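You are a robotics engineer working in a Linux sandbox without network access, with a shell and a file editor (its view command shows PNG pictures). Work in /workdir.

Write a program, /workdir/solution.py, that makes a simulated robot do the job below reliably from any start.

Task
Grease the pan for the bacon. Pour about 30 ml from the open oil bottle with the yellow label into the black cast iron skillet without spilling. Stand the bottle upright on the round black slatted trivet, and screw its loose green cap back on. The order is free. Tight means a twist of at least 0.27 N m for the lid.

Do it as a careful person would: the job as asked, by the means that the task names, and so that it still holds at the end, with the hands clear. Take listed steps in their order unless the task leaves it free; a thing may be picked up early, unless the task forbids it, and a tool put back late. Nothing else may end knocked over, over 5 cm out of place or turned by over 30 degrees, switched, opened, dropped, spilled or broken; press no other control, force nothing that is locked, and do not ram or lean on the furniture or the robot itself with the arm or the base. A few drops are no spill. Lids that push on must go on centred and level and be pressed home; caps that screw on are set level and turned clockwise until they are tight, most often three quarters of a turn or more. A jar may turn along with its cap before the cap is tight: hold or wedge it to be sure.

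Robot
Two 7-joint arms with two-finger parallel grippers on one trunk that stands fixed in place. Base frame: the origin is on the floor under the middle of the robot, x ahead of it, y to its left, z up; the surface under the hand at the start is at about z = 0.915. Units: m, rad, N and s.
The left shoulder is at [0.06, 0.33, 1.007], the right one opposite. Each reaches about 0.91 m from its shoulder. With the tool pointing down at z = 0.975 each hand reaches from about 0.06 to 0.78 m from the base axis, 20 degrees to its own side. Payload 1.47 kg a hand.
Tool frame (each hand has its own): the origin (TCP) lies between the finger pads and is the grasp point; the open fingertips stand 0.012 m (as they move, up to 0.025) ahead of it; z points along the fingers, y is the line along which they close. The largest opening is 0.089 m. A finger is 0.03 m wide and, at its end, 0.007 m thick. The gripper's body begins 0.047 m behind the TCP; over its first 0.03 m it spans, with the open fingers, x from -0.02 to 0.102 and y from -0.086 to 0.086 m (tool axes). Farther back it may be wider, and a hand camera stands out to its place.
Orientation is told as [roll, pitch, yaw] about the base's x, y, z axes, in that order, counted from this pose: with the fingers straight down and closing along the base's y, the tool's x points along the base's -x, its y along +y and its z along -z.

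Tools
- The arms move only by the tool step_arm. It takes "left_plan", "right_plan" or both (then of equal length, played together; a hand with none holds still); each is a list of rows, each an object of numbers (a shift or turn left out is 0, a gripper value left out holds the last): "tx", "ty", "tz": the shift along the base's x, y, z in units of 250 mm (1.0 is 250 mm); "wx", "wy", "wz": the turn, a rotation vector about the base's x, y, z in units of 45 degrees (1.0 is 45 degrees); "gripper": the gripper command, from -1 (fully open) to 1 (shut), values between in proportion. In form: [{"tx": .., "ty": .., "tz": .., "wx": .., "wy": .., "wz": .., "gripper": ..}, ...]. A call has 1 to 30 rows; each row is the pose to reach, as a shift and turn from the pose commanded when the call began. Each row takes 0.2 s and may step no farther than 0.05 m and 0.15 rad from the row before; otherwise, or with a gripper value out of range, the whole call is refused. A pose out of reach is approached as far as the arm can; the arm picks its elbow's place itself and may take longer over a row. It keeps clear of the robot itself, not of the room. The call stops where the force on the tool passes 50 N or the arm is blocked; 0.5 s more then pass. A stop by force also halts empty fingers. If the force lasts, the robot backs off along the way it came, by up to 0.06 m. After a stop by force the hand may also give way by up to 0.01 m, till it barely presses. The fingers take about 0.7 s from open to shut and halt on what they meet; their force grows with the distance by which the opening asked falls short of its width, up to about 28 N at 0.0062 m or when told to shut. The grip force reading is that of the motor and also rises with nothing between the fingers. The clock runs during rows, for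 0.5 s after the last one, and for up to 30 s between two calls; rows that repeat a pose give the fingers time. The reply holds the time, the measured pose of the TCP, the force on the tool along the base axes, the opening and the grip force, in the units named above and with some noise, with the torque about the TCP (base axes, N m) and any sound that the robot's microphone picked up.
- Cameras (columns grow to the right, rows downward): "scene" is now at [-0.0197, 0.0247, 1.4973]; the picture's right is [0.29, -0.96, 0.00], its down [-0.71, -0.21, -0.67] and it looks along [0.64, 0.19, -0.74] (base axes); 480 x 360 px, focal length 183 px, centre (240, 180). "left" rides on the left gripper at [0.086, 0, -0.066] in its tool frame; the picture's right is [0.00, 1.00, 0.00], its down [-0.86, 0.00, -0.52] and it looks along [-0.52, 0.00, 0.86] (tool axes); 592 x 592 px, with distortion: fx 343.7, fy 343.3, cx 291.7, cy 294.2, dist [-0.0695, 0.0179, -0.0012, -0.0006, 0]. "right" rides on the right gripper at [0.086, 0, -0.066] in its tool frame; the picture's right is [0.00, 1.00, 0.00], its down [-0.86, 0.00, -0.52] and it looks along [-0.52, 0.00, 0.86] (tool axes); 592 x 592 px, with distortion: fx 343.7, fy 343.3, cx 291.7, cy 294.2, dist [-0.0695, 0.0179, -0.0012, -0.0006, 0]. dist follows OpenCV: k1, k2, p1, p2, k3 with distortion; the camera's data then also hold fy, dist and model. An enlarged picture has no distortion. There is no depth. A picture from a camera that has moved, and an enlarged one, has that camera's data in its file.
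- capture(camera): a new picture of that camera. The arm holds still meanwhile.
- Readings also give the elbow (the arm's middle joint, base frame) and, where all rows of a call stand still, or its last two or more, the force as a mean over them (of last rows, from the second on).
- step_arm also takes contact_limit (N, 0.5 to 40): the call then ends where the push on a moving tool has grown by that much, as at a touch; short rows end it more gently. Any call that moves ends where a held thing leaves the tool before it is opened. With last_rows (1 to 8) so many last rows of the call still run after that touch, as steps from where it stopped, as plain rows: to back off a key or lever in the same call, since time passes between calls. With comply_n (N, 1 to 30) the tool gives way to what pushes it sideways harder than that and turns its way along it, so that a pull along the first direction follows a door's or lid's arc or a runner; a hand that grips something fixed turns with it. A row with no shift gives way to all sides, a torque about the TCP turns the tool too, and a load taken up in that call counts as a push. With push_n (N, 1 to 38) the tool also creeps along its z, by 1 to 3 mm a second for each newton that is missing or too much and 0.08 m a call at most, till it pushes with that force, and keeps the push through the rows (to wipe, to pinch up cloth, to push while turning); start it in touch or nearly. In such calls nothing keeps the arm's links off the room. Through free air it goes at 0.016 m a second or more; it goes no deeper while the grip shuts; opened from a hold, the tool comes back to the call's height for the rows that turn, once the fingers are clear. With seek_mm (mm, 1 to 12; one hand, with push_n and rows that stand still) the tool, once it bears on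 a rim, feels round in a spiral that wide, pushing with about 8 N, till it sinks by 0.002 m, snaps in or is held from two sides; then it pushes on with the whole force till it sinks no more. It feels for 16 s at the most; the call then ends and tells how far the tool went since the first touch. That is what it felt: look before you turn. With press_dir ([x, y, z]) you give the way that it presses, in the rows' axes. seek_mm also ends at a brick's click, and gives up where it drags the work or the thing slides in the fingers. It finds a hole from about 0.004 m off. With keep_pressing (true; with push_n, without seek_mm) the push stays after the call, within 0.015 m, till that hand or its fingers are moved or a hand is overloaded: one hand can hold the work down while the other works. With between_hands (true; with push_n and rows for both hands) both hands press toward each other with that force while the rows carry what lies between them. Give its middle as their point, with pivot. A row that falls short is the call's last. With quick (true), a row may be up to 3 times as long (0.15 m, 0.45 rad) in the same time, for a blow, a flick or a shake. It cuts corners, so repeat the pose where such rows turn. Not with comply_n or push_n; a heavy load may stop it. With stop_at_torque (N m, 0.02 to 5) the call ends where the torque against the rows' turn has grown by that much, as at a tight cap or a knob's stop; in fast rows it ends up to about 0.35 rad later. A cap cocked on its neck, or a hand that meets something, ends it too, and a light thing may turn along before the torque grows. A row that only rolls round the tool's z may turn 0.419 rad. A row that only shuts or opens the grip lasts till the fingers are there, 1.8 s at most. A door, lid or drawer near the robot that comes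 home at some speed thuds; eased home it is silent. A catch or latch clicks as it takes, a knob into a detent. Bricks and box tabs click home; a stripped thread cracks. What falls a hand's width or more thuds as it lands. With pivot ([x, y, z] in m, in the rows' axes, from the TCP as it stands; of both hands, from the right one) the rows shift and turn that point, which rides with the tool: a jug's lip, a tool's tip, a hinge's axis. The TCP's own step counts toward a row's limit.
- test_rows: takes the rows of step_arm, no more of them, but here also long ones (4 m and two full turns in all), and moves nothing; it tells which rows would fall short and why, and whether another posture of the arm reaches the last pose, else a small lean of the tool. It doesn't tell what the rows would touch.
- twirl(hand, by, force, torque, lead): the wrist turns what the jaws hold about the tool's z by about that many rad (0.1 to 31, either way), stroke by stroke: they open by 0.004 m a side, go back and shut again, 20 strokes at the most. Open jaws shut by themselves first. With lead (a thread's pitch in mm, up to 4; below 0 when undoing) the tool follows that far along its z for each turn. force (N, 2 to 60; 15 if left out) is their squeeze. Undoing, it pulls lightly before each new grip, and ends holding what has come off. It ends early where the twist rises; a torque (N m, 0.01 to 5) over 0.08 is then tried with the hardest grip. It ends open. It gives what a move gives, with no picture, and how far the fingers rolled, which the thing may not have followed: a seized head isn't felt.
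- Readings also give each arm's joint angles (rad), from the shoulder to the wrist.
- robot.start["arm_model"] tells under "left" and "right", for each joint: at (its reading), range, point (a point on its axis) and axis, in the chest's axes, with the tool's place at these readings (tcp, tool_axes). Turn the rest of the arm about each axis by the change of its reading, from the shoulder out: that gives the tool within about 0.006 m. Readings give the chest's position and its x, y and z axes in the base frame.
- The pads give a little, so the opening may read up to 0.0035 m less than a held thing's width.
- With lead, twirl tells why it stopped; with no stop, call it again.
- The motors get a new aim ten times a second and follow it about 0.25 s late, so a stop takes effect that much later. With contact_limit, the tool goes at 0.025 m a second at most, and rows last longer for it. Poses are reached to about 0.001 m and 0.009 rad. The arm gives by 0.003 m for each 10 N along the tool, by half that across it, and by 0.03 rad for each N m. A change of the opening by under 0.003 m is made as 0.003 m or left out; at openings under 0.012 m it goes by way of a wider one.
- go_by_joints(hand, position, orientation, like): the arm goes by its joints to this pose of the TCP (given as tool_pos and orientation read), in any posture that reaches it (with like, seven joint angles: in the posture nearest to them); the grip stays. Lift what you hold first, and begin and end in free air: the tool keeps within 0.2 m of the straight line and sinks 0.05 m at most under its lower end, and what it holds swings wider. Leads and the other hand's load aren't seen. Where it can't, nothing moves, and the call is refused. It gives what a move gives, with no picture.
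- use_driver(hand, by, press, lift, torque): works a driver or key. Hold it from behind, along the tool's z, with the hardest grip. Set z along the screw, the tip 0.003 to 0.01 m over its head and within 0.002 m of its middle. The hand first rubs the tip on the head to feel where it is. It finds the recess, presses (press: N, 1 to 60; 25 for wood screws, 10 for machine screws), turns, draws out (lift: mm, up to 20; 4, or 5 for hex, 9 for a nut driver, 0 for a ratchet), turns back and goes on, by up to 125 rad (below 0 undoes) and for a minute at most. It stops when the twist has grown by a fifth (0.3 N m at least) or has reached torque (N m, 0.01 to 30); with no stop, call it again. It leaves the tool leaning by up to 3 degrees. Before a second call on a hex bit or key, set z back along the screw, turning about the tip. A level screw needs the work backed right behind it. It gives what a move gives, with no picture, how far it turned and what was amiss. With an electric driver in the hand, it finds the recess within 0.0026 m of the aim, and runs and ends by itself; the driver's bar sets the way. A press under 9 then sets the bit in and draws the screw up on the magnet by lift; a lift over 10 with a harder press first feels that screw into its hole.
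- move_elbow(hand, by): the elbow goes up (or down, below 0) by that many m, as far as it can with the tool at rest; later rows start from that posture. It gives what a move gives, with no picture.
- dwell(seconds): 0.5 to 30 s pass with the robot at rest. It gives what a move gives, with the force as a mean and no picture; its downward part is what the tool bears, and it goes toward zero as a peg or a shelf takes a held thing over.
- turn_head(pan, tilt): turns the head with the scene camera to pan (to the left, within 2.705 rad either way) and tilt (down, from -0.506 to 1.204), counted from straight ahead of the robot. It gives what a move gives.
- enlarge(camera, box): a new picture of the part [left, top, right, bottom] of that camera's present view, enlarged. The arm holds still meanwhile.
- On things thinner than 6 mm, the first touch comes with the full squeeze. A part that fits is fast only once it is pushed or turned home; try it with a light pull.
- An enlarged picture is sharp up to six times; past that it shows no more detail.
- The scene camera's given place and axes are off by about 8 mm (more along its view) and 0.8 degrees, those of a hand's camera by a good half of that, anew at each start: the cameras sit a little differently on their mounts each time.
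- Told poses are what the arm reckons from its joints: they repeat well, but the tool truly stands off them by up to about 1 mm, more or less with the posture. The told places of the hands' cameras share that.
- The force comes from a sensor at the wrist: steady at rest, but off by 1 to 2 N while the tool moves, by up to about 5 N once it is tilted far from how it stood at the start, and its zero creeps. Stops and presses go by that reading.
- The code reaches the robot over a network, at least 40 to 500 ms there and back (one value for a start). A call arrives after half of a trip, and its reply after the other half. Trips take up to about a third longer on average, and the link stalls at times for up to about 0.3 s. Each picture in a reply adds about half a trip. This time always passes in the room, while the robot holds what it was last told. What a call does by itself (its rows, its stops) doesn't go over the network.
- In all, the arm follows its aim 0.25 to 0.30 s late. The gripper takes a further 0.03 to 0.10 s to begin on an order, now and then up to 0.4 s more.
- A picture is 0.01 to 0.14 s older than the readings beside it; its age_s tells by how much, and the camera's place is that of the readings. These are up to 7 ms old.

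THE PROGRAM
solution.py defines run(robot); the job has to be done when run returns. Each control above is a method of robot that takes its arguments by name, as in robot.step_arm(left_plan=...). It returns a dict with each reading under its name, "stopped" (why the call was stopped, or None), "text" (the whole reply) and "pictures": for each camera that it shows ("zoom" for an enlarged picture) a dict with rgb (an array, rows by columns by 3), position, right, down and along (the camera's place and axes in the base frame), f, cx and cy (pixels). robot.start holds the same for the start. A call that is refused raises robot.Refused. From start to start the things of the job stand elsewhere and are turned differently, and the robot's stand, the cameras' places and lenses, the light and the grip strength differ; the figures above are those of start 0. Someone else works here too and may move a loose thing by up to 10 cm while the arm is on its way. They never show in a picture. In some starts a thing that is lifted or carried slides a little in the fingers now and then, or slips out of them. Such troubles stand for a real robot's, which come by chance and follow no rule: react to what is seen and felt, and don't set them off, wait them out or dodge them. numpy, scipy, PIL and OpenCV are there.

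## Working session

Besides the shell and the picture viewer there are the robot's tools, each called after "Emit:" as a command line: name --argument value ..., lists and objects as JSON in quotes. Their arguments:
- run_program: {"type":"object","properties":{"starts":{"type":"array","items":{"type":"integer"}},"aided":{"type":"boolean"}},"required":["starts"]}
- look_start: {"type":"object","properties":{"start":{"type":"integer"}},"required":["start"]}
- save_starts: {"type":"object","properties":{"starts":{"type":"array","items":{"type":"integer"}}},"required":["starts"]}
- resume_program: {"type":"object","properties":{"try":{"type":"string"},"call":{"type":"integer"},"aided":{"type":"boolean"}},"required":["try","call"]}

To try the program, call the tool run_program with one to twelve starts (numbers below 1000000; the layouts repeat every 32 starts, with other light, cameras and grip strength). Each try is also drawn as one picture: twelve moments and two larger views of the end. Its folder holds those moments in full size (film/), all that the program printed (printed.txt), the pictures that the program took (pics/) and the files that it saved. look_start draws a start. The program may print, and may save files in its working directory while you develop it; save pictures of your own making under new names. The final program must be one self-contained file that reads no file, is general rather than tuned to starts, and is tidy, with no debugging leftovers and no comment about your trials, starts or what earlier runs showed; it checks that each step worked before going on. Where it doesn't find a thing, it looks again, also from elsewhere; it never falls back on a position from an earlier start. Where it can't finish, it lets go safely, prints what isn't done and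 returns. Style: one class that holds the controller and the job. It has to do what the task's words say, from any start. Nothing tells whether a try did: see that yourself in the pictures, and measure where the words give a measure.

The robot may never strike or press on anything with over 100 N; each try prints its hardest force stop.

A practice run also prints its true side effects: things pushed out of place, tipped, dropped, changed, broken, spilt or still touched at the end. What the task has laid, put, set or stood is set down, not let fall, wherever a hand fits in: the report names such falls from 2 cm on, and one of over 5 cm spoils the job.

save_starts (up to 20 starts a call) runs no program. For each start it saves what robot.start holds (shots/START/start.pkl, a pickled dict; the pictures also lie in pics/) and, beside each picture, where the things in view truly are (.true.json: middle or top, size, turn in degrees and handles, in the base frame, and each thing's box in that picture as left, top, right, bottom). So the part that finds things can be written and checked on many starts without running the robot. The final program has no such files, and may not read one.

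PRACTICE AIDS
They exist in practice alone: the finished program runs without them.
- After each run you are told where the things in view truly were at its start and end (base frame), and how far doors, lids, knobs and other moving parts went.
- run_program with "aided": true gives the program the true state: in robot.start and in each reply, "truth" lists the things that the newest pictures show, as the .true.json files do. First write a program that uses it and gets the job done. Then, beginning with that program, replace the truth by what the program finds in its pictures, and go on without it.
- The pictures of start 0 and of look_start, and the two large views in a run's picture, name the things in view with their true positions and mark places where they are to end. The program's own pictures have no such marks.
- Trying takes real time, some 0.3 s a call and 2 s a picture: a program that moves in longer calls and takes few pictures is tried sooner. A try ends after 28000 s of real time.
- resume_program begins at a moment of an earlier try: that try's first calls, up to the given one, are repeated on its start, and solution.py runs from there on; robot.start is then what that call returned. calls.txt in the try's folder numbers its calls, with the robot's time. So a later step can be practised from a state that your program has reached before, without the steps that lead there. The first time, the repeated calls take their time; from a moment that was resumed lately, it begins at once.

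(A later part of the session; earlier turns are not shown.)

View /workdir/dev/m0.png

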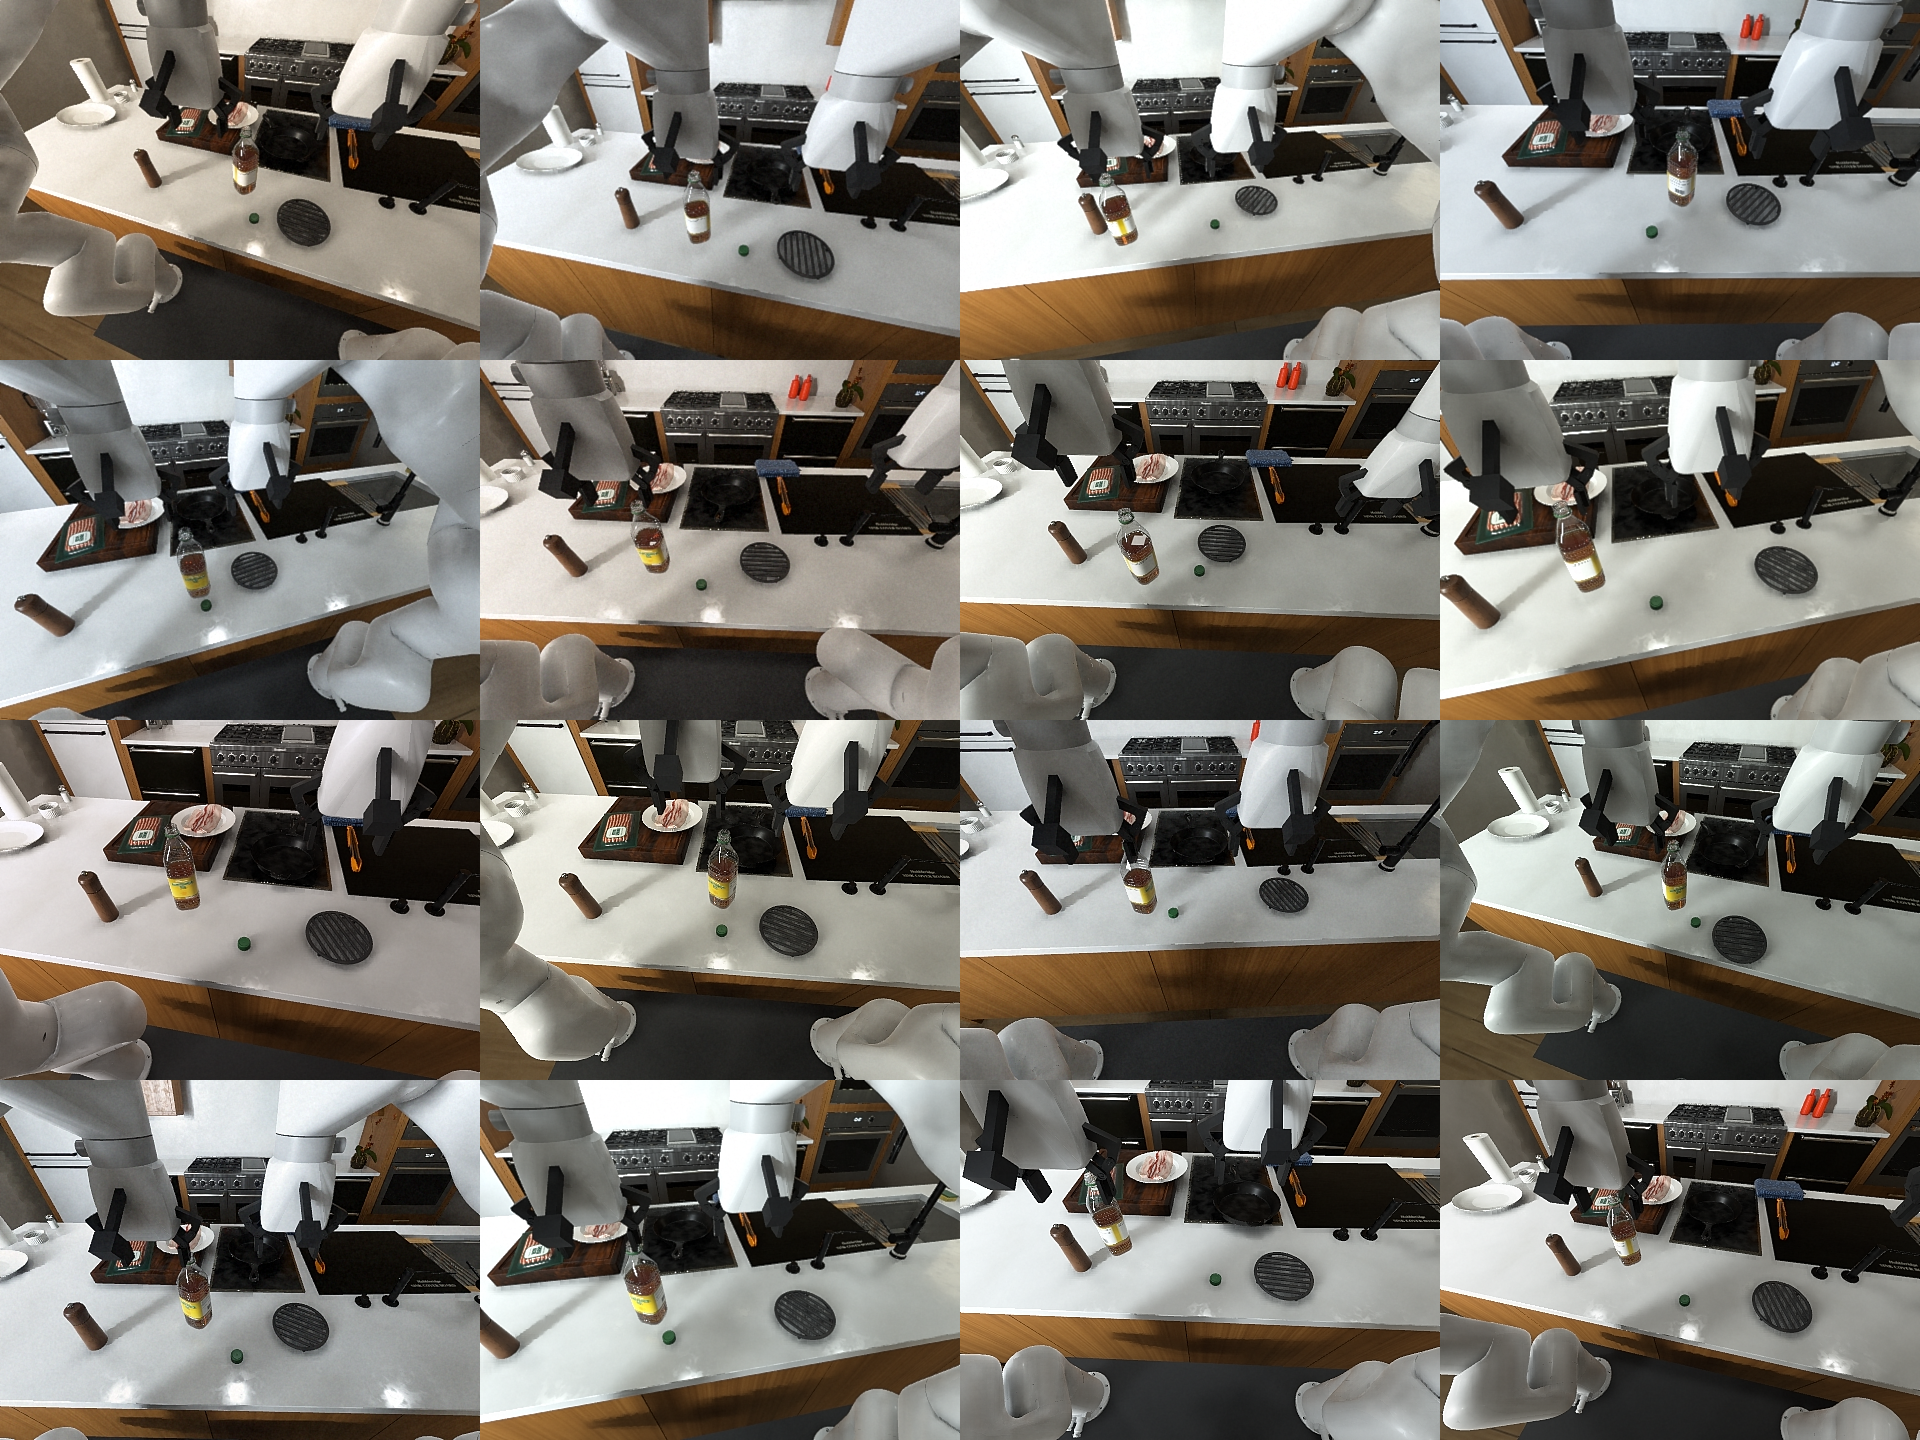

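View /workdir/dev/m1.png

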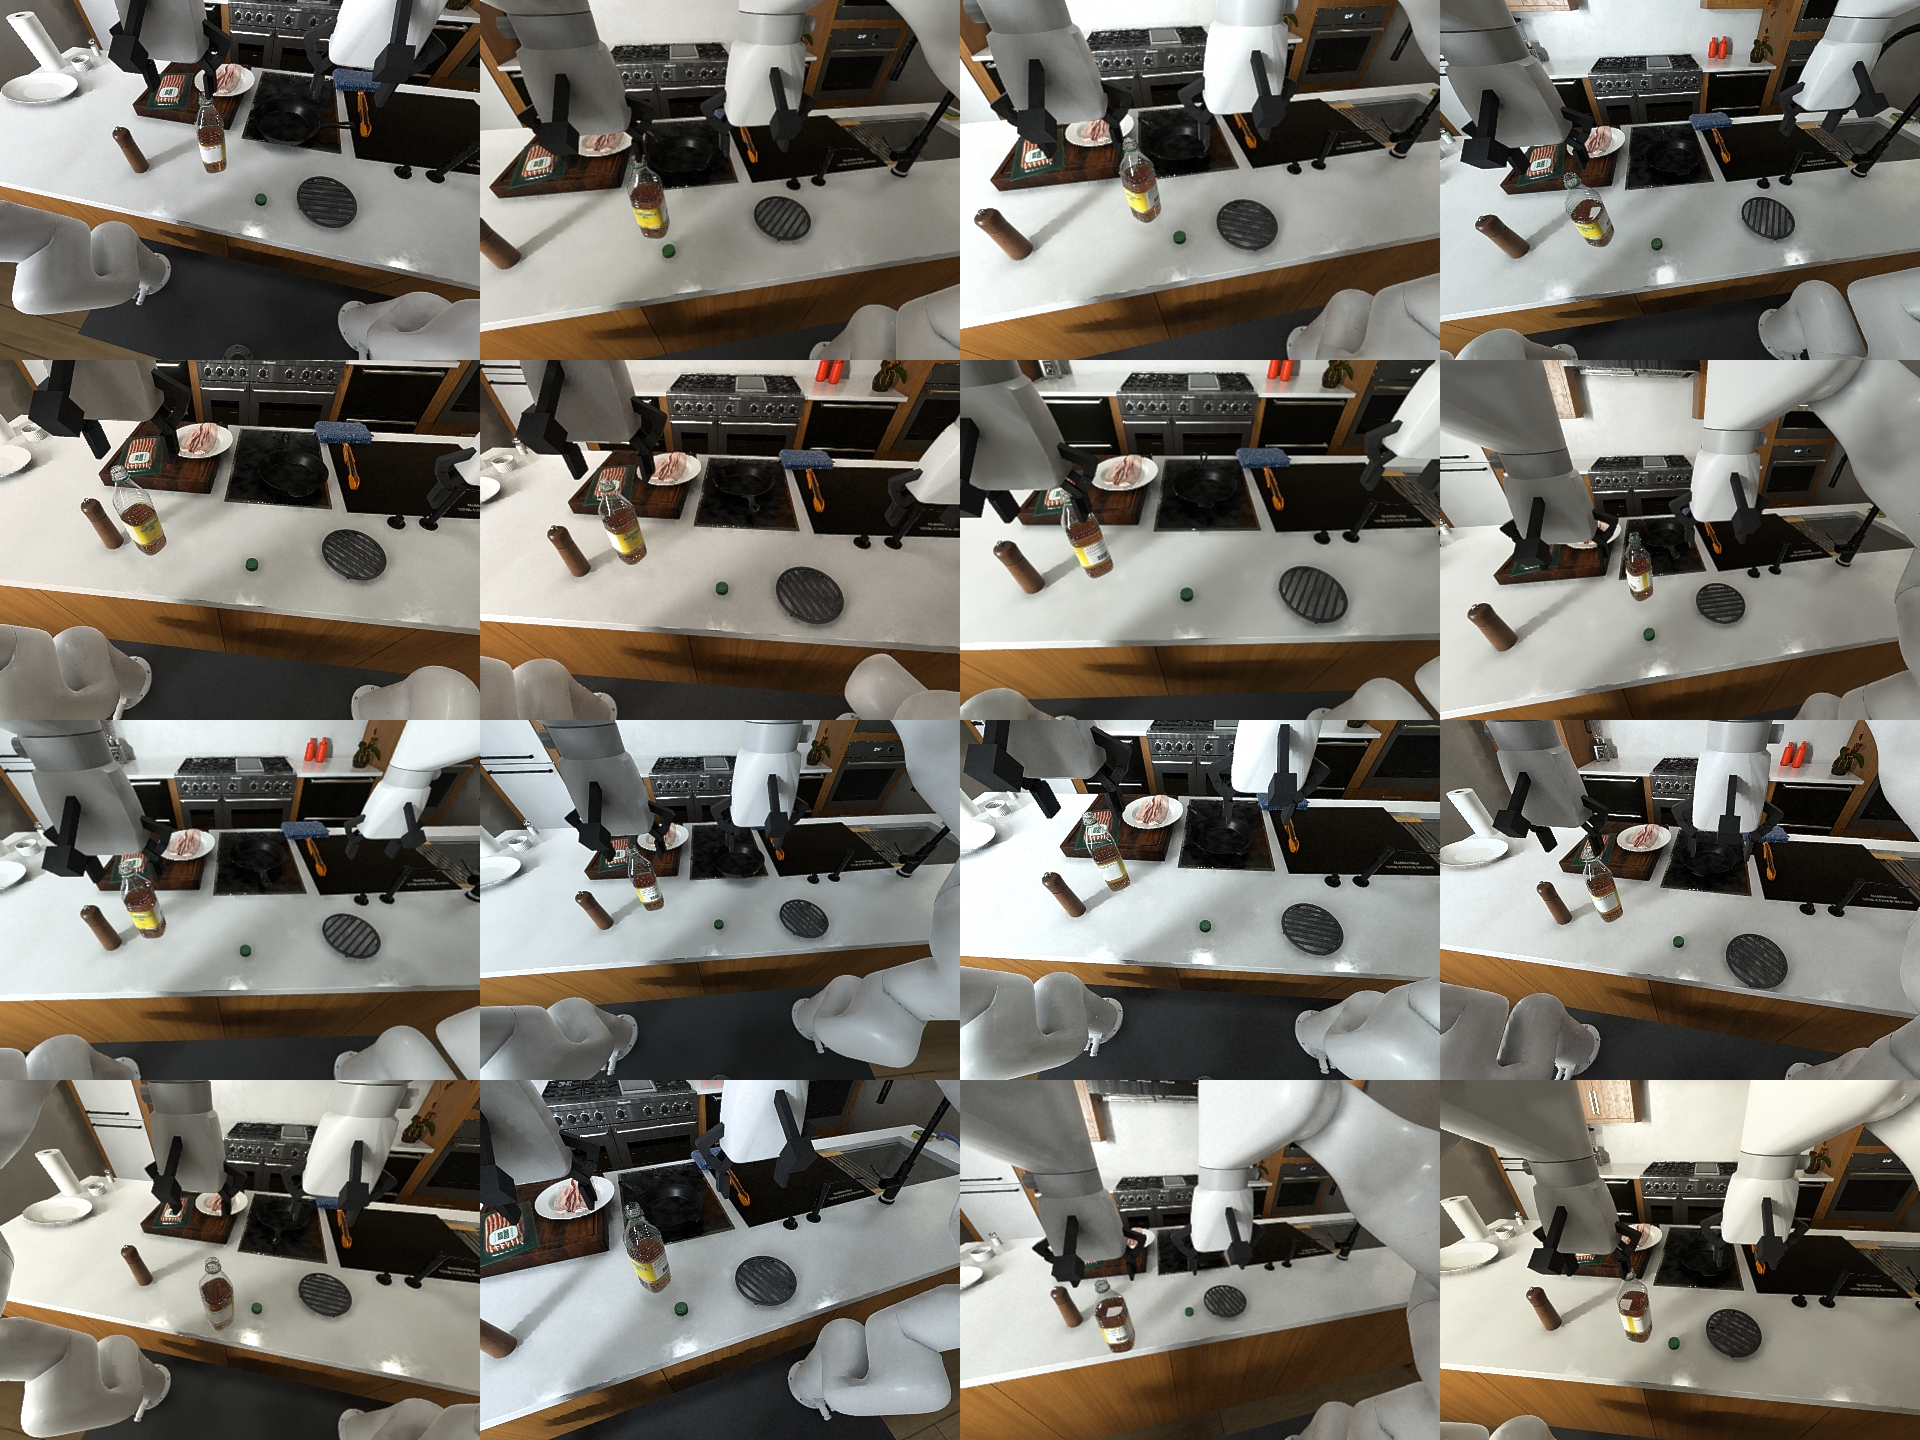

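```bash
cd /workdir; for s in 2 7 10; do cat shots/$s/pics/000_scene.true.json; echo; cat shots/$s/pics/000_right.true.json; echo; done; cat shots/5/pics/000_right.true.json
```

```text
{"time_s": 0.0, "things": [{"name": "sunflower oil bottle", "centre": [0.454, 0.197, 1.051], "size": [0.08, 0.08, 0.273], "yaw": 109.0, "tilt": 0, "foot_top_z": [0.915, 1.188], "box": [139, 173, 178, 246]}, {"name": "cast iron skillet", "centre": [0.965, -0.213, 0.954], "size": [0.399, 0.285, 0.063], "yaw": -6.0, "tilt": 0, "foot_top_z": [0.923, 0.986], "handles": [[1.104, -0.228, 0.973]], "box": [230, 135, 277, 170]}, {"name": "trivet", "top": [0.567, -0.331, 0.933], "size": [0.122, 0.122], "yaw": 133.0}, {"name": "lid", "centre": [0.46, -0.13, 0.924], "size": [0.037, 0.037, 0.018], "yaw": -90.0, "tilt": 0, "foot_top_z": [0.915, 0.933], "box": [250, 219, 260, 230]}, {"name": "pepper mill", "centre": [0.5, 0.3, 1.005], "size": [0.056, 0.056, 0.18], "yaw": -90.0, "tilt": 0, "foot_top_z": [0.915, 1.095], "box": [118, 193, 148, 235]}]}
{"time_s": 0.0, "things": [{"name": "sunflower oil bottle", "centre": [0.454, 0.197, 1.051], "size": [0.08, 0.08, 0.273], "yaw": 109.0, "tilt": 0, "foot_top_z": [0.915, 1.188], "box": [468, 251, 600, 405]}, {"name": "cast iron skillet", "centre": [0.965, -0.213, 0.954], "size": [0.399, 0.285, 0.063], "yaw": -6.0, "tilt": 0, "foot_top_z": [0.923, 0.986], "handles": [[1.104, -0.228, 0.973]], "box": [187, 430, 313, 516]}, {"name": "trivet", "top": [0.567, -0.331, 0.933], "size": [0.122, 0.122], "yaw": 133.0}, {"name": "lid", "centre": [0.46, -0.13, 0.924], "size": [0.037, 0.037, 0.018], "yaw": -90.0, "tilt": 0, "foot_top_z": [0.915, 0.933], "box": [271, 269, 295, 295]}, {"name": "pepper mill", "centre": [0.5, 0.3, 1.005], "size": [0.056, 0.056, 0.18], "yaw": -90.0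, "tilt": 0, "foot_top_z": [0.915, 1.095], "box": [584, 327, 600, 373]}]}
{"time_s": 0.0, "things": [{"name": "sunflower oil bottle", "centre": [0.475, 0.147, 1.051], "size": [0.08, 0.08, 0.273], "yaw": 15.0, "tilt": 0, "foot_top_z": [0.915, 1.188], "box": [113, 141, 166, 233]}, {"name": "cast iron skillet", "centre": [0.858, -0.124, 0.954], "size": [0.399, 0.285, 0.063], "yaw": -1.0, "tilt": 0, "foot_top_z": [0.923, 0.986], "handles": [[0.999, -0.126, 0.973]], "box": [191, 100, 259, 159]}, {"name": "trivet", "top": [0.398, -0.422, 0.933], "size": [0.122, 0.122], "yaw": -141.0}, {"name": "lid", "centre": [0.36, -0.03, 0.924], "size": [0.037, 0.037, 0.018], "yaw": -90.0, "tilt": 0, "foot_top_z": [0.915, 0.933], "box": [209, 235, 223, 251]}, {"name": "pepper mill", "centre": [0.4, 0.4, 1.005], "size": [0.056, 0.056, 0.18], "yaw": -90.0, "tilt": 0, "foot_top_z": [0.915, 1.095], "box": [0, 214, 61, 269]}]}
{"time_s": 0.0, "things": [{"name": "sunflower oil bottle", "centre": [0.475, 0.147, 1.051], "size": [0.08, 0.08, 0.273], "yaw": 15.0, "tilt": 0, "foot_top_z": [0.915, 1.188], "box": [440, 265, 600, 461]}, {"name": "cast iron skillet", "centre": [0.858, -0.124, 0.954], "size": [0.399, 0.285, 0.063], "yaw": -1.0, "tilt": 0, "foot_top_z": [0.923, 0.986], "handles": [[0.999, -0.126, 0.973]], "box": [223, 400, 363, 525]}, {"name": "trivet", "top": [0.398, -0.422, 0.933], "size": [0.122, 0.122], "yaw": -141.0}, {"name": "lid", "centre": [0.36, -0.03, 0.924], "size": [0.037, 0.037, 0.018], "yaw": -90.0, "tilt": 0, "foot_top_z": [0.915, 0.933], "box": [347, 202, 377, 233]}, {"name": "pepper mill", "centre": [0.4, 0.4, 1.005], "size": [0.056, 0.056, 0.18], "yaw": -90.0, "tilt": 0, "foot_top_z": [0.915, 1.095]}]}
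{"time_s": 0.0, "things": [{"name": "sunflower oil bottle", "centre": [0.503, 0.173, 1.051], "size": [0.08, 0.08, 0.273], "yaw": -17.0, "tilt": 0, "foot_top_z": [0.915, 1.188], "box": [160, 119, 197, 194]}, {"name": "cast iron skillet", "centre": [0.891, -0.023, 0.954], "size": [0.399, 0.285, 0.063], "yaw": 12.0, "tilt": 0, "foot_top_z": [0.923, 0.986], "handles": [[1.028, 0.007, 0.973]], "box": [210, 93, 268, 143]}, {"name": "trivet", "top": [0.532, -0.341, 0.933], "size": [0.122, 0.122], "yaw": 19.0}, {"name": "lid", "centre": [0.46, 0.07, 0.924], "size": [0.037, 0.037, 0.018], "yaw": -90.0, "tilt": 0, "foot_top_z": [0.915, 0.933], "box": [208, 188, 219, 199]}]}
{"time_s": 0.0, "things": [{"name": "sunflower oil bottle", "centre": [0.503, 0.173, 1.051], "size": [0.08, 0.08, 0.273], "yaw": -17.0, "tilt": 0, "foot_top_z": [0.915, 1.188], "box": [448, 281, 600, 471]}, {"name": "cast iron skillet", "centre": [0.891, -0.023, 0.954], "size": [0.399, 0.285, 0.063], "yaw": 12.0, "tilt": 0, "foot_top_z": [0.923, 0.986], "handles": [[1.028, 0.007, 0.973]], "box": [272, 408, 406, 528]}, {"name": "trivet", "top": [0.532, -0.341, 0.933], "size": [0.122, 0.122], "yaw": 19.0}, {"name": "lid", "centre": [0.46, 0.07, 0.924], "size": [0.037, 0.037, 0.018], "yaw": -90.0, "tilt": 0, "foot_top_z": [0.915, 0.933], "box": [407, 269, 435, 295]}]}
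{"time_s": 0.0, "things": [{"name": "sunflower oil bottle", "centre": [0.388, 0.231, 1.051], "size": [0.08, 0.08, 0.273], "yaw": -91.0, "tilt": 0, "foot_top_z": [0.915, 1.188]}, {"name": "cast iron skillet", "centre": [0.756, -0.004, 0.954], "size": [0.399, 0.285, 0.063], "yaw": 171.0, "tilt": 0, "foot_top_z": [0.923, 0.986], "handles": [[0.618, 0.018, 0.973]], "box": [388, 337, 535, 480]}, {"name": "trivet", "top": [0.412, -0.149, 0.933], "size": [0.122, 0.122], "yaw": -91.0}, {"name": "soap pump", "centre": [0.534, -0.512, 1.053], "handles": [[0.534, -0.496, 1.069]], "moves": "slides", "axis": [0.0, 0.0, -1.0], "now": -0.0, "shut_open": [0.0, 0.014], "box": [33, 342, 171, 378]}, {"name": "soap spout collar", "centre": [0.534, -0.496, 1.031], "moves": "turns", "axis": [0.0, 0.0, 1.0], "pivot": [0.534, -0.496, 0.915], "now": 0.0, "shut_open": [0.0, 60.0], "box": [152, 340, 172, 352]}, {"name": "lid", "centre": [0.31, 0.07, 0.924], "size": [0.037, 0.037, 0.018], "yaw": -90.0, "tilt": 0, "foot_top_z": [0.915, 0.933], "box": [582, 141, 599, 172]}, {"name": "trivet", "centre": [0.412, -0.149, 0.924], "size": [0.18, 0.18, 0.018], "yaw": -91.0, "tilt": 0, "foot_top_z": [0.915, 0.933], "box": [356, 161, 490, 289]}, {"name": "disposer button", "centre": [0.528, -0.392, 0.933], "handles": [[0.528, -0.392, 0.944]], "moves": "slides", "axis": [0.0, 0.0, -1.0], "now": -0.0, "shut_open": [0.0, 0.006], "box": [239, 293, 258, 315]}, {"name": "pepper mill", "centre": [0.35, 0.5, 1.005], "size": [0.056, 0.056, 0.18], "yaw": -90.0, "tilt": 0, "foot_top_z": [0.915, 1.095]}]}
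```

```bash
cd /workdir; cat > dev/kin.py <<'E'
import numpy as np, pickle, json
from scipy.spatial.transform import Rotation as Rot
def rot(axis,a):
    x,y,z=axis; K=np.array([[0,-z,y],[z,0,-x],[-y,x,0]])
    return np.eye(3)+np.sin(a)*K+(1-np.cos(a))*K@K
class Arm:
    def __init__(s,m,chest=np.array([0,0,1.007])):
        s.at=np.array(m['at']); s.rng=np.array(m['range']); s.pt=np.array(m['point'])+chest
        s.ax=np.array(m['axis']); s.ax/=np.linalg.norm(s.ax,axis=1)[:,None]
        s.tcp=np.array(m['tcp'])+chest; s.R=np.array(m['tool_axes']).T
    def fk(s,q):
        R=np.eye(3); t=np.zeros(3); P=[];A=[]
        for i in range(7):
            P.append(R@s.pt[i]+t); A.append(R@s.ax[i])
            Ri=rot(s.ax[i],q[i]-s.at[i]); t=R@(s.pt[i]-Ri@s.pt[i])+t; R=R@Ri
        return R@s.tcp+t,R@s.R,np.array(P),np.array(A)
    def ik(s,p,R,q0,it=100,qpref=None):
        q=np.array(q0,float)
        for k in range(it):
            pp,RR,P,A=s.fk(q)
            e=np.r_[p-pp,0.3*Rot.from_matrix(R@RR.T).as_rotvec()]
            if np.linalg.norm(e)<1e-4: return q,True
            J=np.vstack([np.cross(A,pp-P).T,0.3*A.T])
            dq=J.T@np.linalg.solve(J@J.T+1e-4*np.eye(6),e)
            q=np.clip(q+dq*min(1,0.3/abs(dq).max()),s.rng[:,0],s.rng[:,1])
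        return q,False
def side(yaw,roll=0,pitch=0):
    z=np.array([np.cos(yaw),np.sin(yaw),0]); x=np.array([0,0,1.]); R=np.c_[x,np.cross(z,x),z]
    return rot(z,roll)@rot(R[:,1],pitch)@R
def truth(s):
    th={}
    for c in ['scene','left','right']:
        for t in json.load(open(f'/workdir/shots/{s}/pics/000_{c}.true.json'))['things']:
            n=t['name'].split()[-1]
            if 'top' in t: th[n]=dict(t,centre=t['top'])
            elif n not in th: th[n]=t
    k=th['skillet']; a=np.radians(k['yaw']); th['bowl']={'centre':np.array(k['centre'])-0.06*np.array([np.cos(a),np.sin(a),0])}
    return th
d=pickle.load(open('/workdir/shots/0/start.pkl','rb'))
L=Arm(d['arm_model']['left']); Rr=Arm(d['arm_model']['right'])
if __name__=='__main__':
    np.set_printoptions(precision=2,suppress=True,linewidth=200)
    rng=np.random.default_rng(0)
    for name,p,yaw in [('pick',[0.443,0.144,1.03],70),('pick far',[0.482,0.348,1.03],70),('pick near',[0.254,0.13,1.03],90),('trivet',[0.32,-0.307,1.05],90),('trivet',[0.567,-0.33,1.05],50),('pour',[0.8,-0.1,1.1],45)]:
        print(name); sols=[]
        for k in range(60):
            q,ok=Rr.ik(np.array(p),side(np.radians(yaw)),rng.uniform(Rr.rng[:,0],Rr.rng[:,1]))
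            if ok:
                P=Rr.fk(q)[2]
                if P[3,2]>1.1 and P[5,2]>1.03 and abs(q[2])<1.5: sols.append((q,P))
        for q,P in sorted(sols,key=lambda a:a[0][2])[:6]: print('  ',q,'elb',P[3],'wr',P[5])
E
python3 dev/kin.py
python3 - <<'E'
from PIL import Image
W=Image.new('RGB',(1500,760))
for i,(s,c) in enumerate([(9,'left'),(18,'left'),(4,'right')]):
    im=Image.open(f'/workdir/shots/{s}/pics/000_{c}.png'); import json
    b=[t for t in json.load(open(f'/workdir/shots/{s}/pics/000_{c}.true.json'))['things'] if 'bottle' in t['name']][0]['box']
    cx,cy=(b[0]+b[2])//2,(b[1]+b[3])//2
    W.paste(im.crop((cx-100,cy-152,cx+100,cy+152)).resize((500,760),Image.BICUBIC),(i*500,0))
W.save('/workdir/dev/v.png')
E
```

```text
pick
   [ 1.43  0.11 -0.69  2.3   2.54  0.95 -2.68] elb [ 0.1  -0.26  1.29] wr [ 0.33 -0.08  1.1 ]
   [ 1.01  0.09 -0.26  2.3   2.53  0.92 -2.72] elb [ 0.11 -0.27  1.29] wr [ 0.33 -0.08  1.1 ]
   [ 0.76  0.09 -0.01  2.29  2.53  0.91 -2.73] elb [ 0.12 -0.28  1.29] wr [ 0.33 -0.08  1.1 ]
   [-0.59  0.58  1.45  2.22  2.54  0.6   3.05] elb [ 0.23 -0.38  1.25] wr [ 0.36 -0.09  1.11]
   [-0.59  0.58  1.45  2.22  2.54  0.6   3.05] elb [ 0.23 -0.38  1.25] wr [ 0.36 -0.09  1.11]
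pick far
   [ 1.76  1.03 -1.15  1.54  2.88  0.84 -2.04] elb [ 0.06 -0.06  1.14] wr [0.33 0.14 1.06]
   [ 1.69  0.92 -1.    1.53  2.83  0.8  -2.17] elb [ 0.08 -0.08  1.16] wr [0.34 0.14 1.07]
   [ 1.38  0.71 -0.54  1.5   2.74  0.7  -2.47] elb [ 0.13 -0.11  1.2 ] wr [0.35 0.13 1.09]
   [ 0.58  0.72  0.53  1.42  2.66  0.47 -3.05] elb [ 0.24 -0.18  1.2 ] wr [0.39 0.12 1.11]
   [0.44 0.8  0.75 1.4  2.67 0.41 3.05] elb [ 0.26 -0.2   1.18] wr [0.4  0.11 1.11]
   [0.44 0.8  0.75 1.4  2.67 0.41 3.05] elb [ 0.26 -0.2   1.18] wr [0.4  0.11 1.11]
pick near
   [ 2.27 -0.75 -1.26  2.56  2.4   0.53  3.05] elb [ 0.22 -0.44  1.23] wr [ 0.26 -0.12  1.11]
   [ 1.03 -0.24 -0.1   2.66  2.36  1.   -2.68] elb [ 0.06 -0.35  1.3 ] wr [ 0.22 -0.12  1.1 ]
   [ 0.27 -0.31  0.65  2.68  2.4   1.14 -2.54] elb [ 0.   -0.31  1.3 ] wr [ 0.21 -0.12  1.09]
   [-0.23 -0.61  1.14  2.72  2.5   1.36 -2.3 ] elb [-0.07 -0.25  1.26] wr [ 0.2  -0.12  1.08]
trivet
   [-0.4  -0.13 -0.39  2.49  0.92  2.06 -2.52] elb [ 0.06 -0.35  1.3 ] wr [ 0.28 -0.55  1.11]
   [-1.81 -0.21  0.98  2.47  0.97  2.23 -2.64] elb [ 0.11 -0.31  1.3 ] wr [ 0.28 -0.55  1.12]
   [-2.5  -1.26  1.4   2.25  0.54  3.06  2.46] elb [ 0.31 -0.21  1.11] wr [ 0.37 -0.55  1.11]
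trivet
   [ 1.26 -1.01 -1.42  2.41  1.13  0.49 -2.27] elb [ 0.03 -0.58  1.17] wr [ 0.36 -0.48  1.1 ]
   [ 0.92  0.01 -1.39  2.38  1.74  1.42 -2.39] elb [ 0.11 -0.35  1.3 ] wr [ 0.37 -0.49  1.11]
   [-0.1   0.   -0.36  2.38  1.74  1.41 -2.39] elb [ 0.11 -0.35  1.3 ] wr [ 0.37 -0.49  1.11]
   [-0.11  0.   -0.35  2.38  1.74  1.41 -2.39] elb [ 0.11 -0.35  1.3 ] wr [ 0.37 -0.49  1.11]
pour
   [ 0.27  0.53 -0.13  1.51  2.17  0.78 -2.26] elb [ 0.25 -0.28  1.23] wr [ 0.58 -0.23  1.15]
   [ 0.07  0.53  0.14  1.5   2.11  0.7  -2.32] elb [ 0.25 -0.31  1.23] wr [ 0.59 -0.24  1.15]
```

View /workdir/dev/v.png

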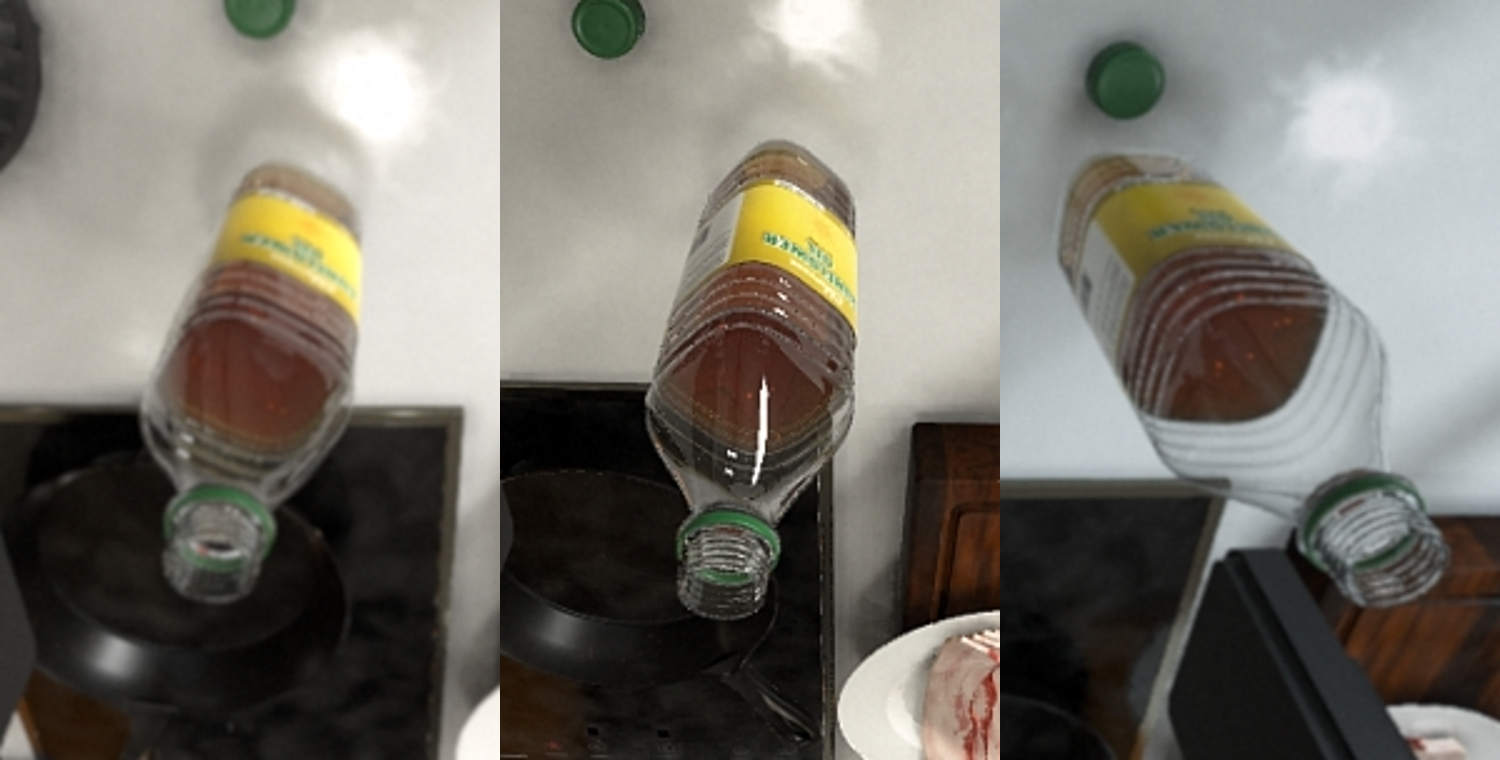

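```bash
cd /workdir; cat > dev/base.py <<'E'
import numpy as np, pickle, os, time
from scipy.spatial.transform import Rotation as Rot
np.set_printoptions(precision=4,suppress=True,linewidth=200)
R0=np.diag([-1.,1,-1])
def rot(axis,a): return Rot.from_rotvec(np.asarray(axis,float)*a).as_matrix()
def side(yaw,roll=0,pitch=0):
    z=np.array([np.cos(yaw),np.sin(yaw),0]); x=np.array([0,0,1.]); R=np.c_[x,np.cross(z,x),z]
    return rot(z,roll)@rot(R[:,1],pitch)@R
def down(yaw): return rot([0,0,1],yaw)@R0
class B:
    def __init__(s,robot):
        s.r=robot; s.last=robot.start; s.n=0; s.st=dict(robot.start)
    def call(s,name,**k):
        o=getattr(s.r,name)(**k); s.last=o; s.st.update(o)
        if o.get('stopped'): print('  stopped',name,o['stopped'])
        return o
    def pose(s,h):
        return np.array(s.st[h+'_tool_pos']),Rot.from_euler('xyz',s.st[h+'_orientation']).as_matrix()@R0
    def q(s,h): return np.array(s.st[h+'_joint angles'])
    def joints(s,h,p,R,like=None):
        k=dict(hand=h,position=[float(v) for v in p],orientation=[float(v) for v in Rot.from_matrix(R@R0.T).as_euler('xyz')])
        if like is not None: k['like']=[float(v) for v in like]
        return s.call('go_by_joints',**k)
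    def move(s,h,p=None,R=None,step=0.03,turn=0.1,grip=None,hold=0,**k):
        p0,Ra=s.pose(h)
        d=np.zeros(3) if p is None else np.array(p)-p0
        w=np.zeros(3) if R is None else Rot.from_matrix(R@Ra.T).as_rotvec()
        n=int(max(1,np.ceil(np.linalg.norm(d)/step),np.ceil(np.linalg.norm(w)/turn)))
        while n>0:
            m=min(n,30-hold); rows=[]
            for i in list(range(1,m+1))+[m]*hold:
                a=d*i/n/0.25; b=w*i/n/(np.pi/4)
                r=dict(tx=a[0],ty=a[1],tz=a[2],wx=b[0],wy=b[1],wz=b[2])
                if grip is not None: r['gripper']=grip
                rows.append({x:float(y) for x,y in r.items()})
            o=s.call('step_arm',**{h+'_plan':rows},**k)
            if o.get('stopped'): break
            d=d*(n-m)/n; w=w*(n-m)/n; n-=m
        return o
    def grip(s,h,g,n=5): return s.call('step_arm',**{h+'_plan':[{'gripper':g}]*n})
    def save(s,o,name):
        pickle.dump({k:v for k,v in o.items()},open(name+'.pkl','wb'))
    def thing(s,n,o=None):
        T=(o or s.st)['truth']
        return [t for t in (T['things'] if isinstance(T,dict) else T) if n in t['name']]
E
cat > dev/e1.py <<'E'
def run(robot):
    print(os.getcwd(), os.path.exists('/workdir/dev'))
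    b=B(robot); print(robot.start['truth'])
    t=b.thing('bottle')[0]; c=np.array(t['centre']); yaw=np.radians(t['yaw'])
    o=b.move('left',[0.25,0.45,1.35]); print(o.keys()); print(o['text'])
    z=np.array([np.cos(yaw),np.sin(yaw),0])
    p=c-0.2*z; p[2]=1.25
    o=b.joints('right',p,side(yaw,0,-0.5),[0.7,0,0,2.0,2.3,0.9,-2.6]); print(o['text'])
    p[2]=1.05
    o=b.move('right',p,side(yaw)); print(o['text'])
    o=b.call('capture',camera='right'); b.save(o,'side1'); print(o.keys(), o['truth'])
    o=b.call('capture',camera='scene')
    o=b.call('enlarge',camera='scene',box=[205,115,285,205]); b.save(o,'z1'); print({k:(v if k!='rgb' else v.shape) for k,v in o['pictures']['zoom'].items()})
    p=c-0.09*z; p[2]=1.02
    o=b.move('right',p,side(yaw)); 
    o=b.call('capture',camera='right'); b.save(o,'side2')
    p=c.copy(); p[2]=1.02
    o=b.move('right',p,side(yaw),step=0.01,contact_limit=3); print(o['text'])
    for i in range(3):
        o=b.call('dwell',seconds=2); print(o['time_s'],o['right_wrist_force'],o['right_ft_torque'])
    o=b.grip('right',1); print(o['text'])
    o=b.move('right',p+[0,0,0.08],side(yaw),step=0.01); print(o['text']); print(o.get('truth'))
    for sec in [0.5,0.5,0.5,0.5,2,2,2,2,5,5,5,10,10,10,30,30]:
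        o=b.call('dwell',seconds=sec); print(sec,o['time_s'],o['right_wrist_force'],o['right_ft_torque'],o['left_wrist_force'])
    print(o['text'])
    o=b.call('capture',camera='right'); o=b.call('capture',camera='scene'); print(o['truth'])
E
cat dev/base.py dev/e1.py > solution.py
```

```text
(no output)
```

Emit:
run_program --starts '[0]' --aided true

```text
start 0: the program ran to its end; ended at 160 s after 32 calls; force stops 0; side effects: oil tipped; spilled 525 ml or g; something was spilt; picture: runs/003_start0/film.png
truly, at the start (base frame, m): sunflower oil bottle middle [0.443, 0.144, 1.051], turned 51.0 degrees; cast iron skillet middle [0.772, 0.05, 0.954], turned 39.0 degrees; trivet top [0.35, -0.093, 0.933], turned 85.0 degrees; trivet middle [0.35, -0.093, 0.924], turned 85.0 degrees; lid middle [0.31, 0.07, 0.924], turned -90.0 degrees; pepper mill middle [0.35, 0.5, 1.005], turned -90.0 degrees
truly, at the end (base frame, m): sunflower oil bottle middle [0.464, 0.337, 0.955], turned 132.0 degrees; cast iron skillet middle [0.772, 0.05, 0.954], turned 39.0 degrees; trivet top [0.35, -0.093, 0.933], turned 85.0 degrees; lid middle [0.31, 0.07, 0.924], turned -90.0 degrees; trivet middle [0.35, -0.093, 0.924], turned 85.0 degrees; pepper mill middle [0.35, 0.5, 1.005], turned -90.0 degrees
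0.2, -0.1]
0.5 35.0 [-0.2, -0.2, 0.4] [-0.02, 0.04, -0.04] [0.1, -0.2, 0.1]
2 37.9 [-0.3, -0.3, 0.3] [0.0, 0.03, -0.04] [0.2, -0.4, 0.0]
2 40.8 [-0.1, -0.2, 0.3] [0.0, 0.02, -0.02] [0.2, -0.2, -0.2]
2 43.7 [-0.1, -0.3, 0.3] [-0.01, 0.03, -0.02] [0.0, -0.2, -0.2]
2 46.5 [-0.1, -0.3, 0.1] [0.02, 0.0, -0.03] [0.0, -0.3, 0.1]
5 52.4 [-0.4, -0.4, 0.4] [-0.01, 0.04, -0.04] [0.1, 0.2, -0.2]
5 58.3 [-0.2, -0.3, 0.2] [0.0, 0.03, -0.04] [-0.1, -0.3, 0.0]
5 64.2 [-0.2, -0.3, 0.4] [-0.02, 0.03, -0.04] [0.1, -0.3, 0.1]
10 75.1 [-0.2, 0.0, 0.2] [0.01, 0.03, -0.06] [-0.1, -0.3, 0.1]
10 86.0 [-0.3, -0.2, 0.4] [-0.02, 0.05, -0.06] [0.0, -0.2, 0.2]
10 96.9 [-0.2, -0.2, 0.2] [0.01, 0.02, -0.05] [0.0, -0.3, 0.3]
30 127.8 [-0.2, -0.1, 0.2] [0.0, 0.02, -0.05] [0.1, -0.2, 0.2]
30 158.6 [-0.1, -0.3, 0.1] [0.02, 0.01, -0.03] [0.2, -0.3, 0.1]
time_s: 158.6
left_tool_pos: [0.2496, 0.4503, 1.3499]
left_orientation: [-0.002, 0.0, 0.0]
left_wrist_force: [0.2, -0.3, 0.1]
left_mean force: [0.05, -0.26, 0.13]
left_ft_torque: [0.05, 0.03, -0.01]
left_width: 0.0887
left_gripper_force: 0.1
left_joint angles: [1.258, -0.621, -0.531, 1.025, -0.597, 2.588, -2.852]
left_elbow: [0.0441, 0.4658, 1.271]
right_tool_pos: [0.443, 0.1435, 1.1006]
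right_orientation: [-2.478, 1.567, 1.557]
right_wrist_force: [-0.1, -0.3, 0.1]
right_mean force: [-0.19, -0.13, 0.17]
right_ft_torque: [0.02, 0.01, -0.03]
right_width: 0.0
right_gripper_force: 22.3
right_joint angles: [-0.717, -1.061, 1.407, 2.274, 2.876, 0.757, -1.878]
right_elbow: [-0.095, -0.1261, 1.1582]
chest position: [-0.0001, 0.0001, 1.007]
chest axes: [[1.0, 0.0, 0.0], [0.0, 1.0, 0.0], [0.0, 0.0, 1.0]]
head pan, tilt: [0.291, 0.834]
[{'name': 'sunflower oil bottle', 'centre': [0.464, 0.337, 0.955], 'size': [0.08, 0.08, 0.273], 'yaw': 132.0, 'tilt': 90, 'foot_top_z': [0.914, 0.997]}, {'name': 'cast iron skillet', 'centre': [0.772, 0.05, 0.954], 'size': [0.399, 0.285, 0.063], 'yaw': 39.0, 'tilt': 0, 'foot_top_z': [0.923, 0.986], 'handles': [[0.881, 0.138, 0.973]]}, {'name': 'trivet', 'top': [0.35, -0.093, 0.933], 'size': [0.122, 0.122], 'yaw': 85.0}, {'name': 'lid', 'centre': [0.31, 0.07, 0.924], 'size': [0.037, 0.037, 0.018], 'yaw': -90.0, 'tilt': 0, 'foot_top_z': [0.915, 0.933]}, {'name': 'trivet', 'centre': [0.35, -0.093, 0.924], 'size': [0.18, 0.18, 0.018], 'yaw': 85.0, 'tilt': 0, 'foot_top_z': [0.915, 0.933]}, {'name': 'pepper mill', 'centre': [0.35, 0.5, 1.005], 'size': [0.056, 0.056, 0.18], 'yaw': -90.0, 'tilt': 0, 'foot_top_z': [0.915, 1.095]}]
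```

```bash
cd /workdir/runs/003_start0; ls . pics film; cat calls.txt | cut -c1-200 | head -20; grep -v -E "^left|chest|head" printed.txt | cut -c1-420 | head -70
```

```text
.:
calls.txt
film
film.png
pics
printed.txt
side1.pkl
side2.pkl
solution.py
z1.pkl

film:
00_0s.png
01_10s.png
02_17s.png
03_30s.png
04_41s.png
05_47s.png
06_58s.png
07_64s.png
08_86s.png
09_128s.png
10_159s.png
11_160s.png

pics:
000_left.json
000_left.png
000_right.json
000_right.png
000_scene.json
000_scene.png
005_right.json
005_right.png
006_scene.json
006_scene.png
007_zoom.json
007_zoom.png
009_right.json
009_right.png
046_right.json
046_right.png
047_scene.json
047_scene.png
1 2.5 s step_arm
2 7.0 s go_by_joints
3 9.6 s step_arm
4 10.0 s capture
5 10.5 s capture
6 11.0 s enlarge
7 12.9 s step_arm
8 13.3 s capture
9 14.5 s step_arm
10 17.4 s dwell
11 20.3 s dwell
12 23.1 s dwell
13 25.6 s step_arm
14 29.6 s step_arm
15 31.0 s dwell
16 32.3 s dwell
17 33.7 s dwell
18 35.0 s dwell
19 37.9 s dwell
20 40.8 s dwell
/workdir/runs/003_start0 True
[{'name': 'sunflower oil bottle', 'centre': [0.443, 0.144, 1.051], 'size': [0.08, 0.08, 0.273], 'yaw': 51.0, 'tilt': 0, 'foot_top_z': [0.915, 1.188]}, {'name': 'cast iron skillet', 'centre': [0.772, 0.05, 0.954], 'size': [0.399, 0.285, 0.063], 'yaw': 39.0, 'tilt': 0, 'foot_top_z': [0.923, 0.986], 'handles': [[0.881, 0.138, 0.973]]}, {'name': 'trivet', 'top': [0.35, -0.093, 0.933], 'size': [0.122, 0.122], 'yaw': 85.0}
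time_s: 2.5
right_tool_pos: [0.3089, -0.0847, 1.2989]
right_orientation: [0.0, -0.002, -0.002]
right_wrist_force: [-0.2, -0.4, 0.0]
right_ft_torque: [0.05, -0.02, 0.01]
right_width: 0.0887
right_gripper_force: 0.1
right_joint angles: [0.74, -0.115, 0.033, 1.148, 0.003, 2.107, -2.365]
right_elbow: [0.0731, -0.316, 1.304]
time_s: 7.0
right_tool_pos: [0.3167, -0.0117, 1.2501]
right_orientation: [-0.002, 1.073, -2.253]
right_wrist_force: [-0.4, -0.7, 0.2]
right_ft_torque: [0.04, -0.01, 0.0]
right_width: 0.0887
right_gripper_force: 0.0
right_joint angles: [1.789, -0.59, -0.353, 1.941, 2.286, -0.876, -2.388]
right_elbow: [0.1041, -0.4449, 1.278]
time_s: 9.6
right_tool_pos: [0.3177, -0.0116, 1.0504]
right_orientation: [1.773, 1.567, -0.482]
right_wrist_force: [0.0, -0.6, 0.5]
right_ft_torque: [-0.03, 0.03, 0.02]
right_width: 0.0887
right_gripper_force: 0.0
right_joint angles: [0.133, -1.11, 0.969, 2.955, 2.946, 0.675, -2.154]
right_elbow: [-0.193, -0.3202, 1.1641]
right joints allow a turn about the tool's z of: [5.76, 0.0]
dict_keys(['stopped', 'text', 'taken', 'truth', 'pictures']) [{'name': 'sunflower oil bottle', 'centre': [0.443, 0.144, 1.051], 'size': [0.08, 0.08, 0.273], 'yaw': 51.0, 'tilt': 0, 'foot_top_z': [0.915, 1.188]}, {'name': 'cast iron skillet', 'centre': [0.772, 0.05, 0.954], 'size': [0.399, 0.285, 0.063], 'yaw': 39.0, 'tilt': 0, 'foot_top_z': [0.923, 0.986], 'handles': [[0.881, 0.138, 0.973]]}, {'name': 'trivet', 'top'
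{'position': array([-0.0197,  0.0247,  1.4973]), 'right': array([ 0.2873, -0.9579,  0.    ]), 'down': array([-0.7101, -0.213 , -0.6711]), 'along': array([ 0.6428,  0.1928, -0.7414]), 'f': 731.7, 'cx': 220.0, 'cy': 260.0, 'age_s': 0.028, 'rgb': (360, 480, 3)}
time_s: 14.5
right_tool_pos: [0.3745, 0.0596, 1.0246]
right_orientation: [-0.035, 1.564, -2.281]
right_wrist_force: [-0.1, -0.4, 0.1]
right_ft_torque: [0.02, 0.01, -0.01]
right_width: 0.0887
right_gripper_force: 0.0
right_joint angles: [-0.415, -1.295, 1.438, 2.709, 3.056, 0.887, -1.817]
right_elbow: [-0.1749, -0.1691, 1.0929]
right hand out of reach, approached as far as the arm can: row 1 (row 1: the arm would meet the robot's body; short by 0.008 m and 0.0 rad)
right joints allow a turn about the tool's z of: [4.887, 0.0]
17.4 [-0.1, -0.4, 0.3] [0.0, 0.03, -0.01]
20.3 [-0.1, -0.2, 0.2] [0.02, 0.03, -0.02]
23.1 [-0.1, -0.3, 0.5] [-0.02, 0.05, -0.02]
time_s: 25.6
right_tool_pos: [0.3744, 0.0595, 1.0246]
right_orientation: [-0.049, 1.564, -2.297]
right_wrist_force: [-0.1, -0.3, 0.2]
right_mean force: [-0.1, -0.33, 0.23]
right_ft_torque: [0.01, 0.02, -0.03]
right_width: 0.0
right_gripper_force: 22.7
right_joint angles: [-0.415, -1.295, 1.438, 2.709, 3.056, 0.887, -1.817]
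right_elbow: [-0.1749, -0.1691, 1.0929]
right joints allow a turn about the tool's z of: [4.887, 0.0]
time_s: 29.6
right_tool_pos: [0.443, 0.1439, 1.1007]
right_orientation: [-2.386, 1.567, 1.649]
right_wrist_force: [-0.3, -0.5, 0.4]
right_ft_torque: [-0.01, 0.04, -0.01]
right_width: 0.0
right_gripper_force: 22.5
right_joint angles: [-0.717, -1.059, 1.407, 2.272, 2.876, 0.757, -1.876]
right_elbow: [-0.0951, -0.1261, 1.1578]
right joints allow a turn about the tool's z of: [5.76, 0.0]
[{'name': 'sunflower oil bottle', 'centre': [0.475, 0.187, 1.052], 'size': [0.08, 0.08, 0.273], 'yaw': 51.0, 'tilt': 22, 'foot_top_z': [0.911, 1.194]}, {'name': 'cast iron skillet', 'centre': [0.772, 0.05, 0.954], 'size': [0.399, 0.285, 0.063], 'yaw': 39.0, 'tilt': 0, 'foot_top_z': [0.923, 0.986], 'handles': [[0.881, 0.138, 0.973]]}, {'name': 'trivet', 'top': [0.35, -0.093, 0.933], 'size': [0.122, 0.122], 'yaw': 85.0
0.5 31.0 [-0.4, -0.3, 0.4] [-0.01, 0.04, -0.04] [0.1, -0.2, -0.1]
0.5 32.3 [-0.2, -0.3, 0.3] [0.0, 0.03, -0.03] [0.2, -0.2, -0.3]
```

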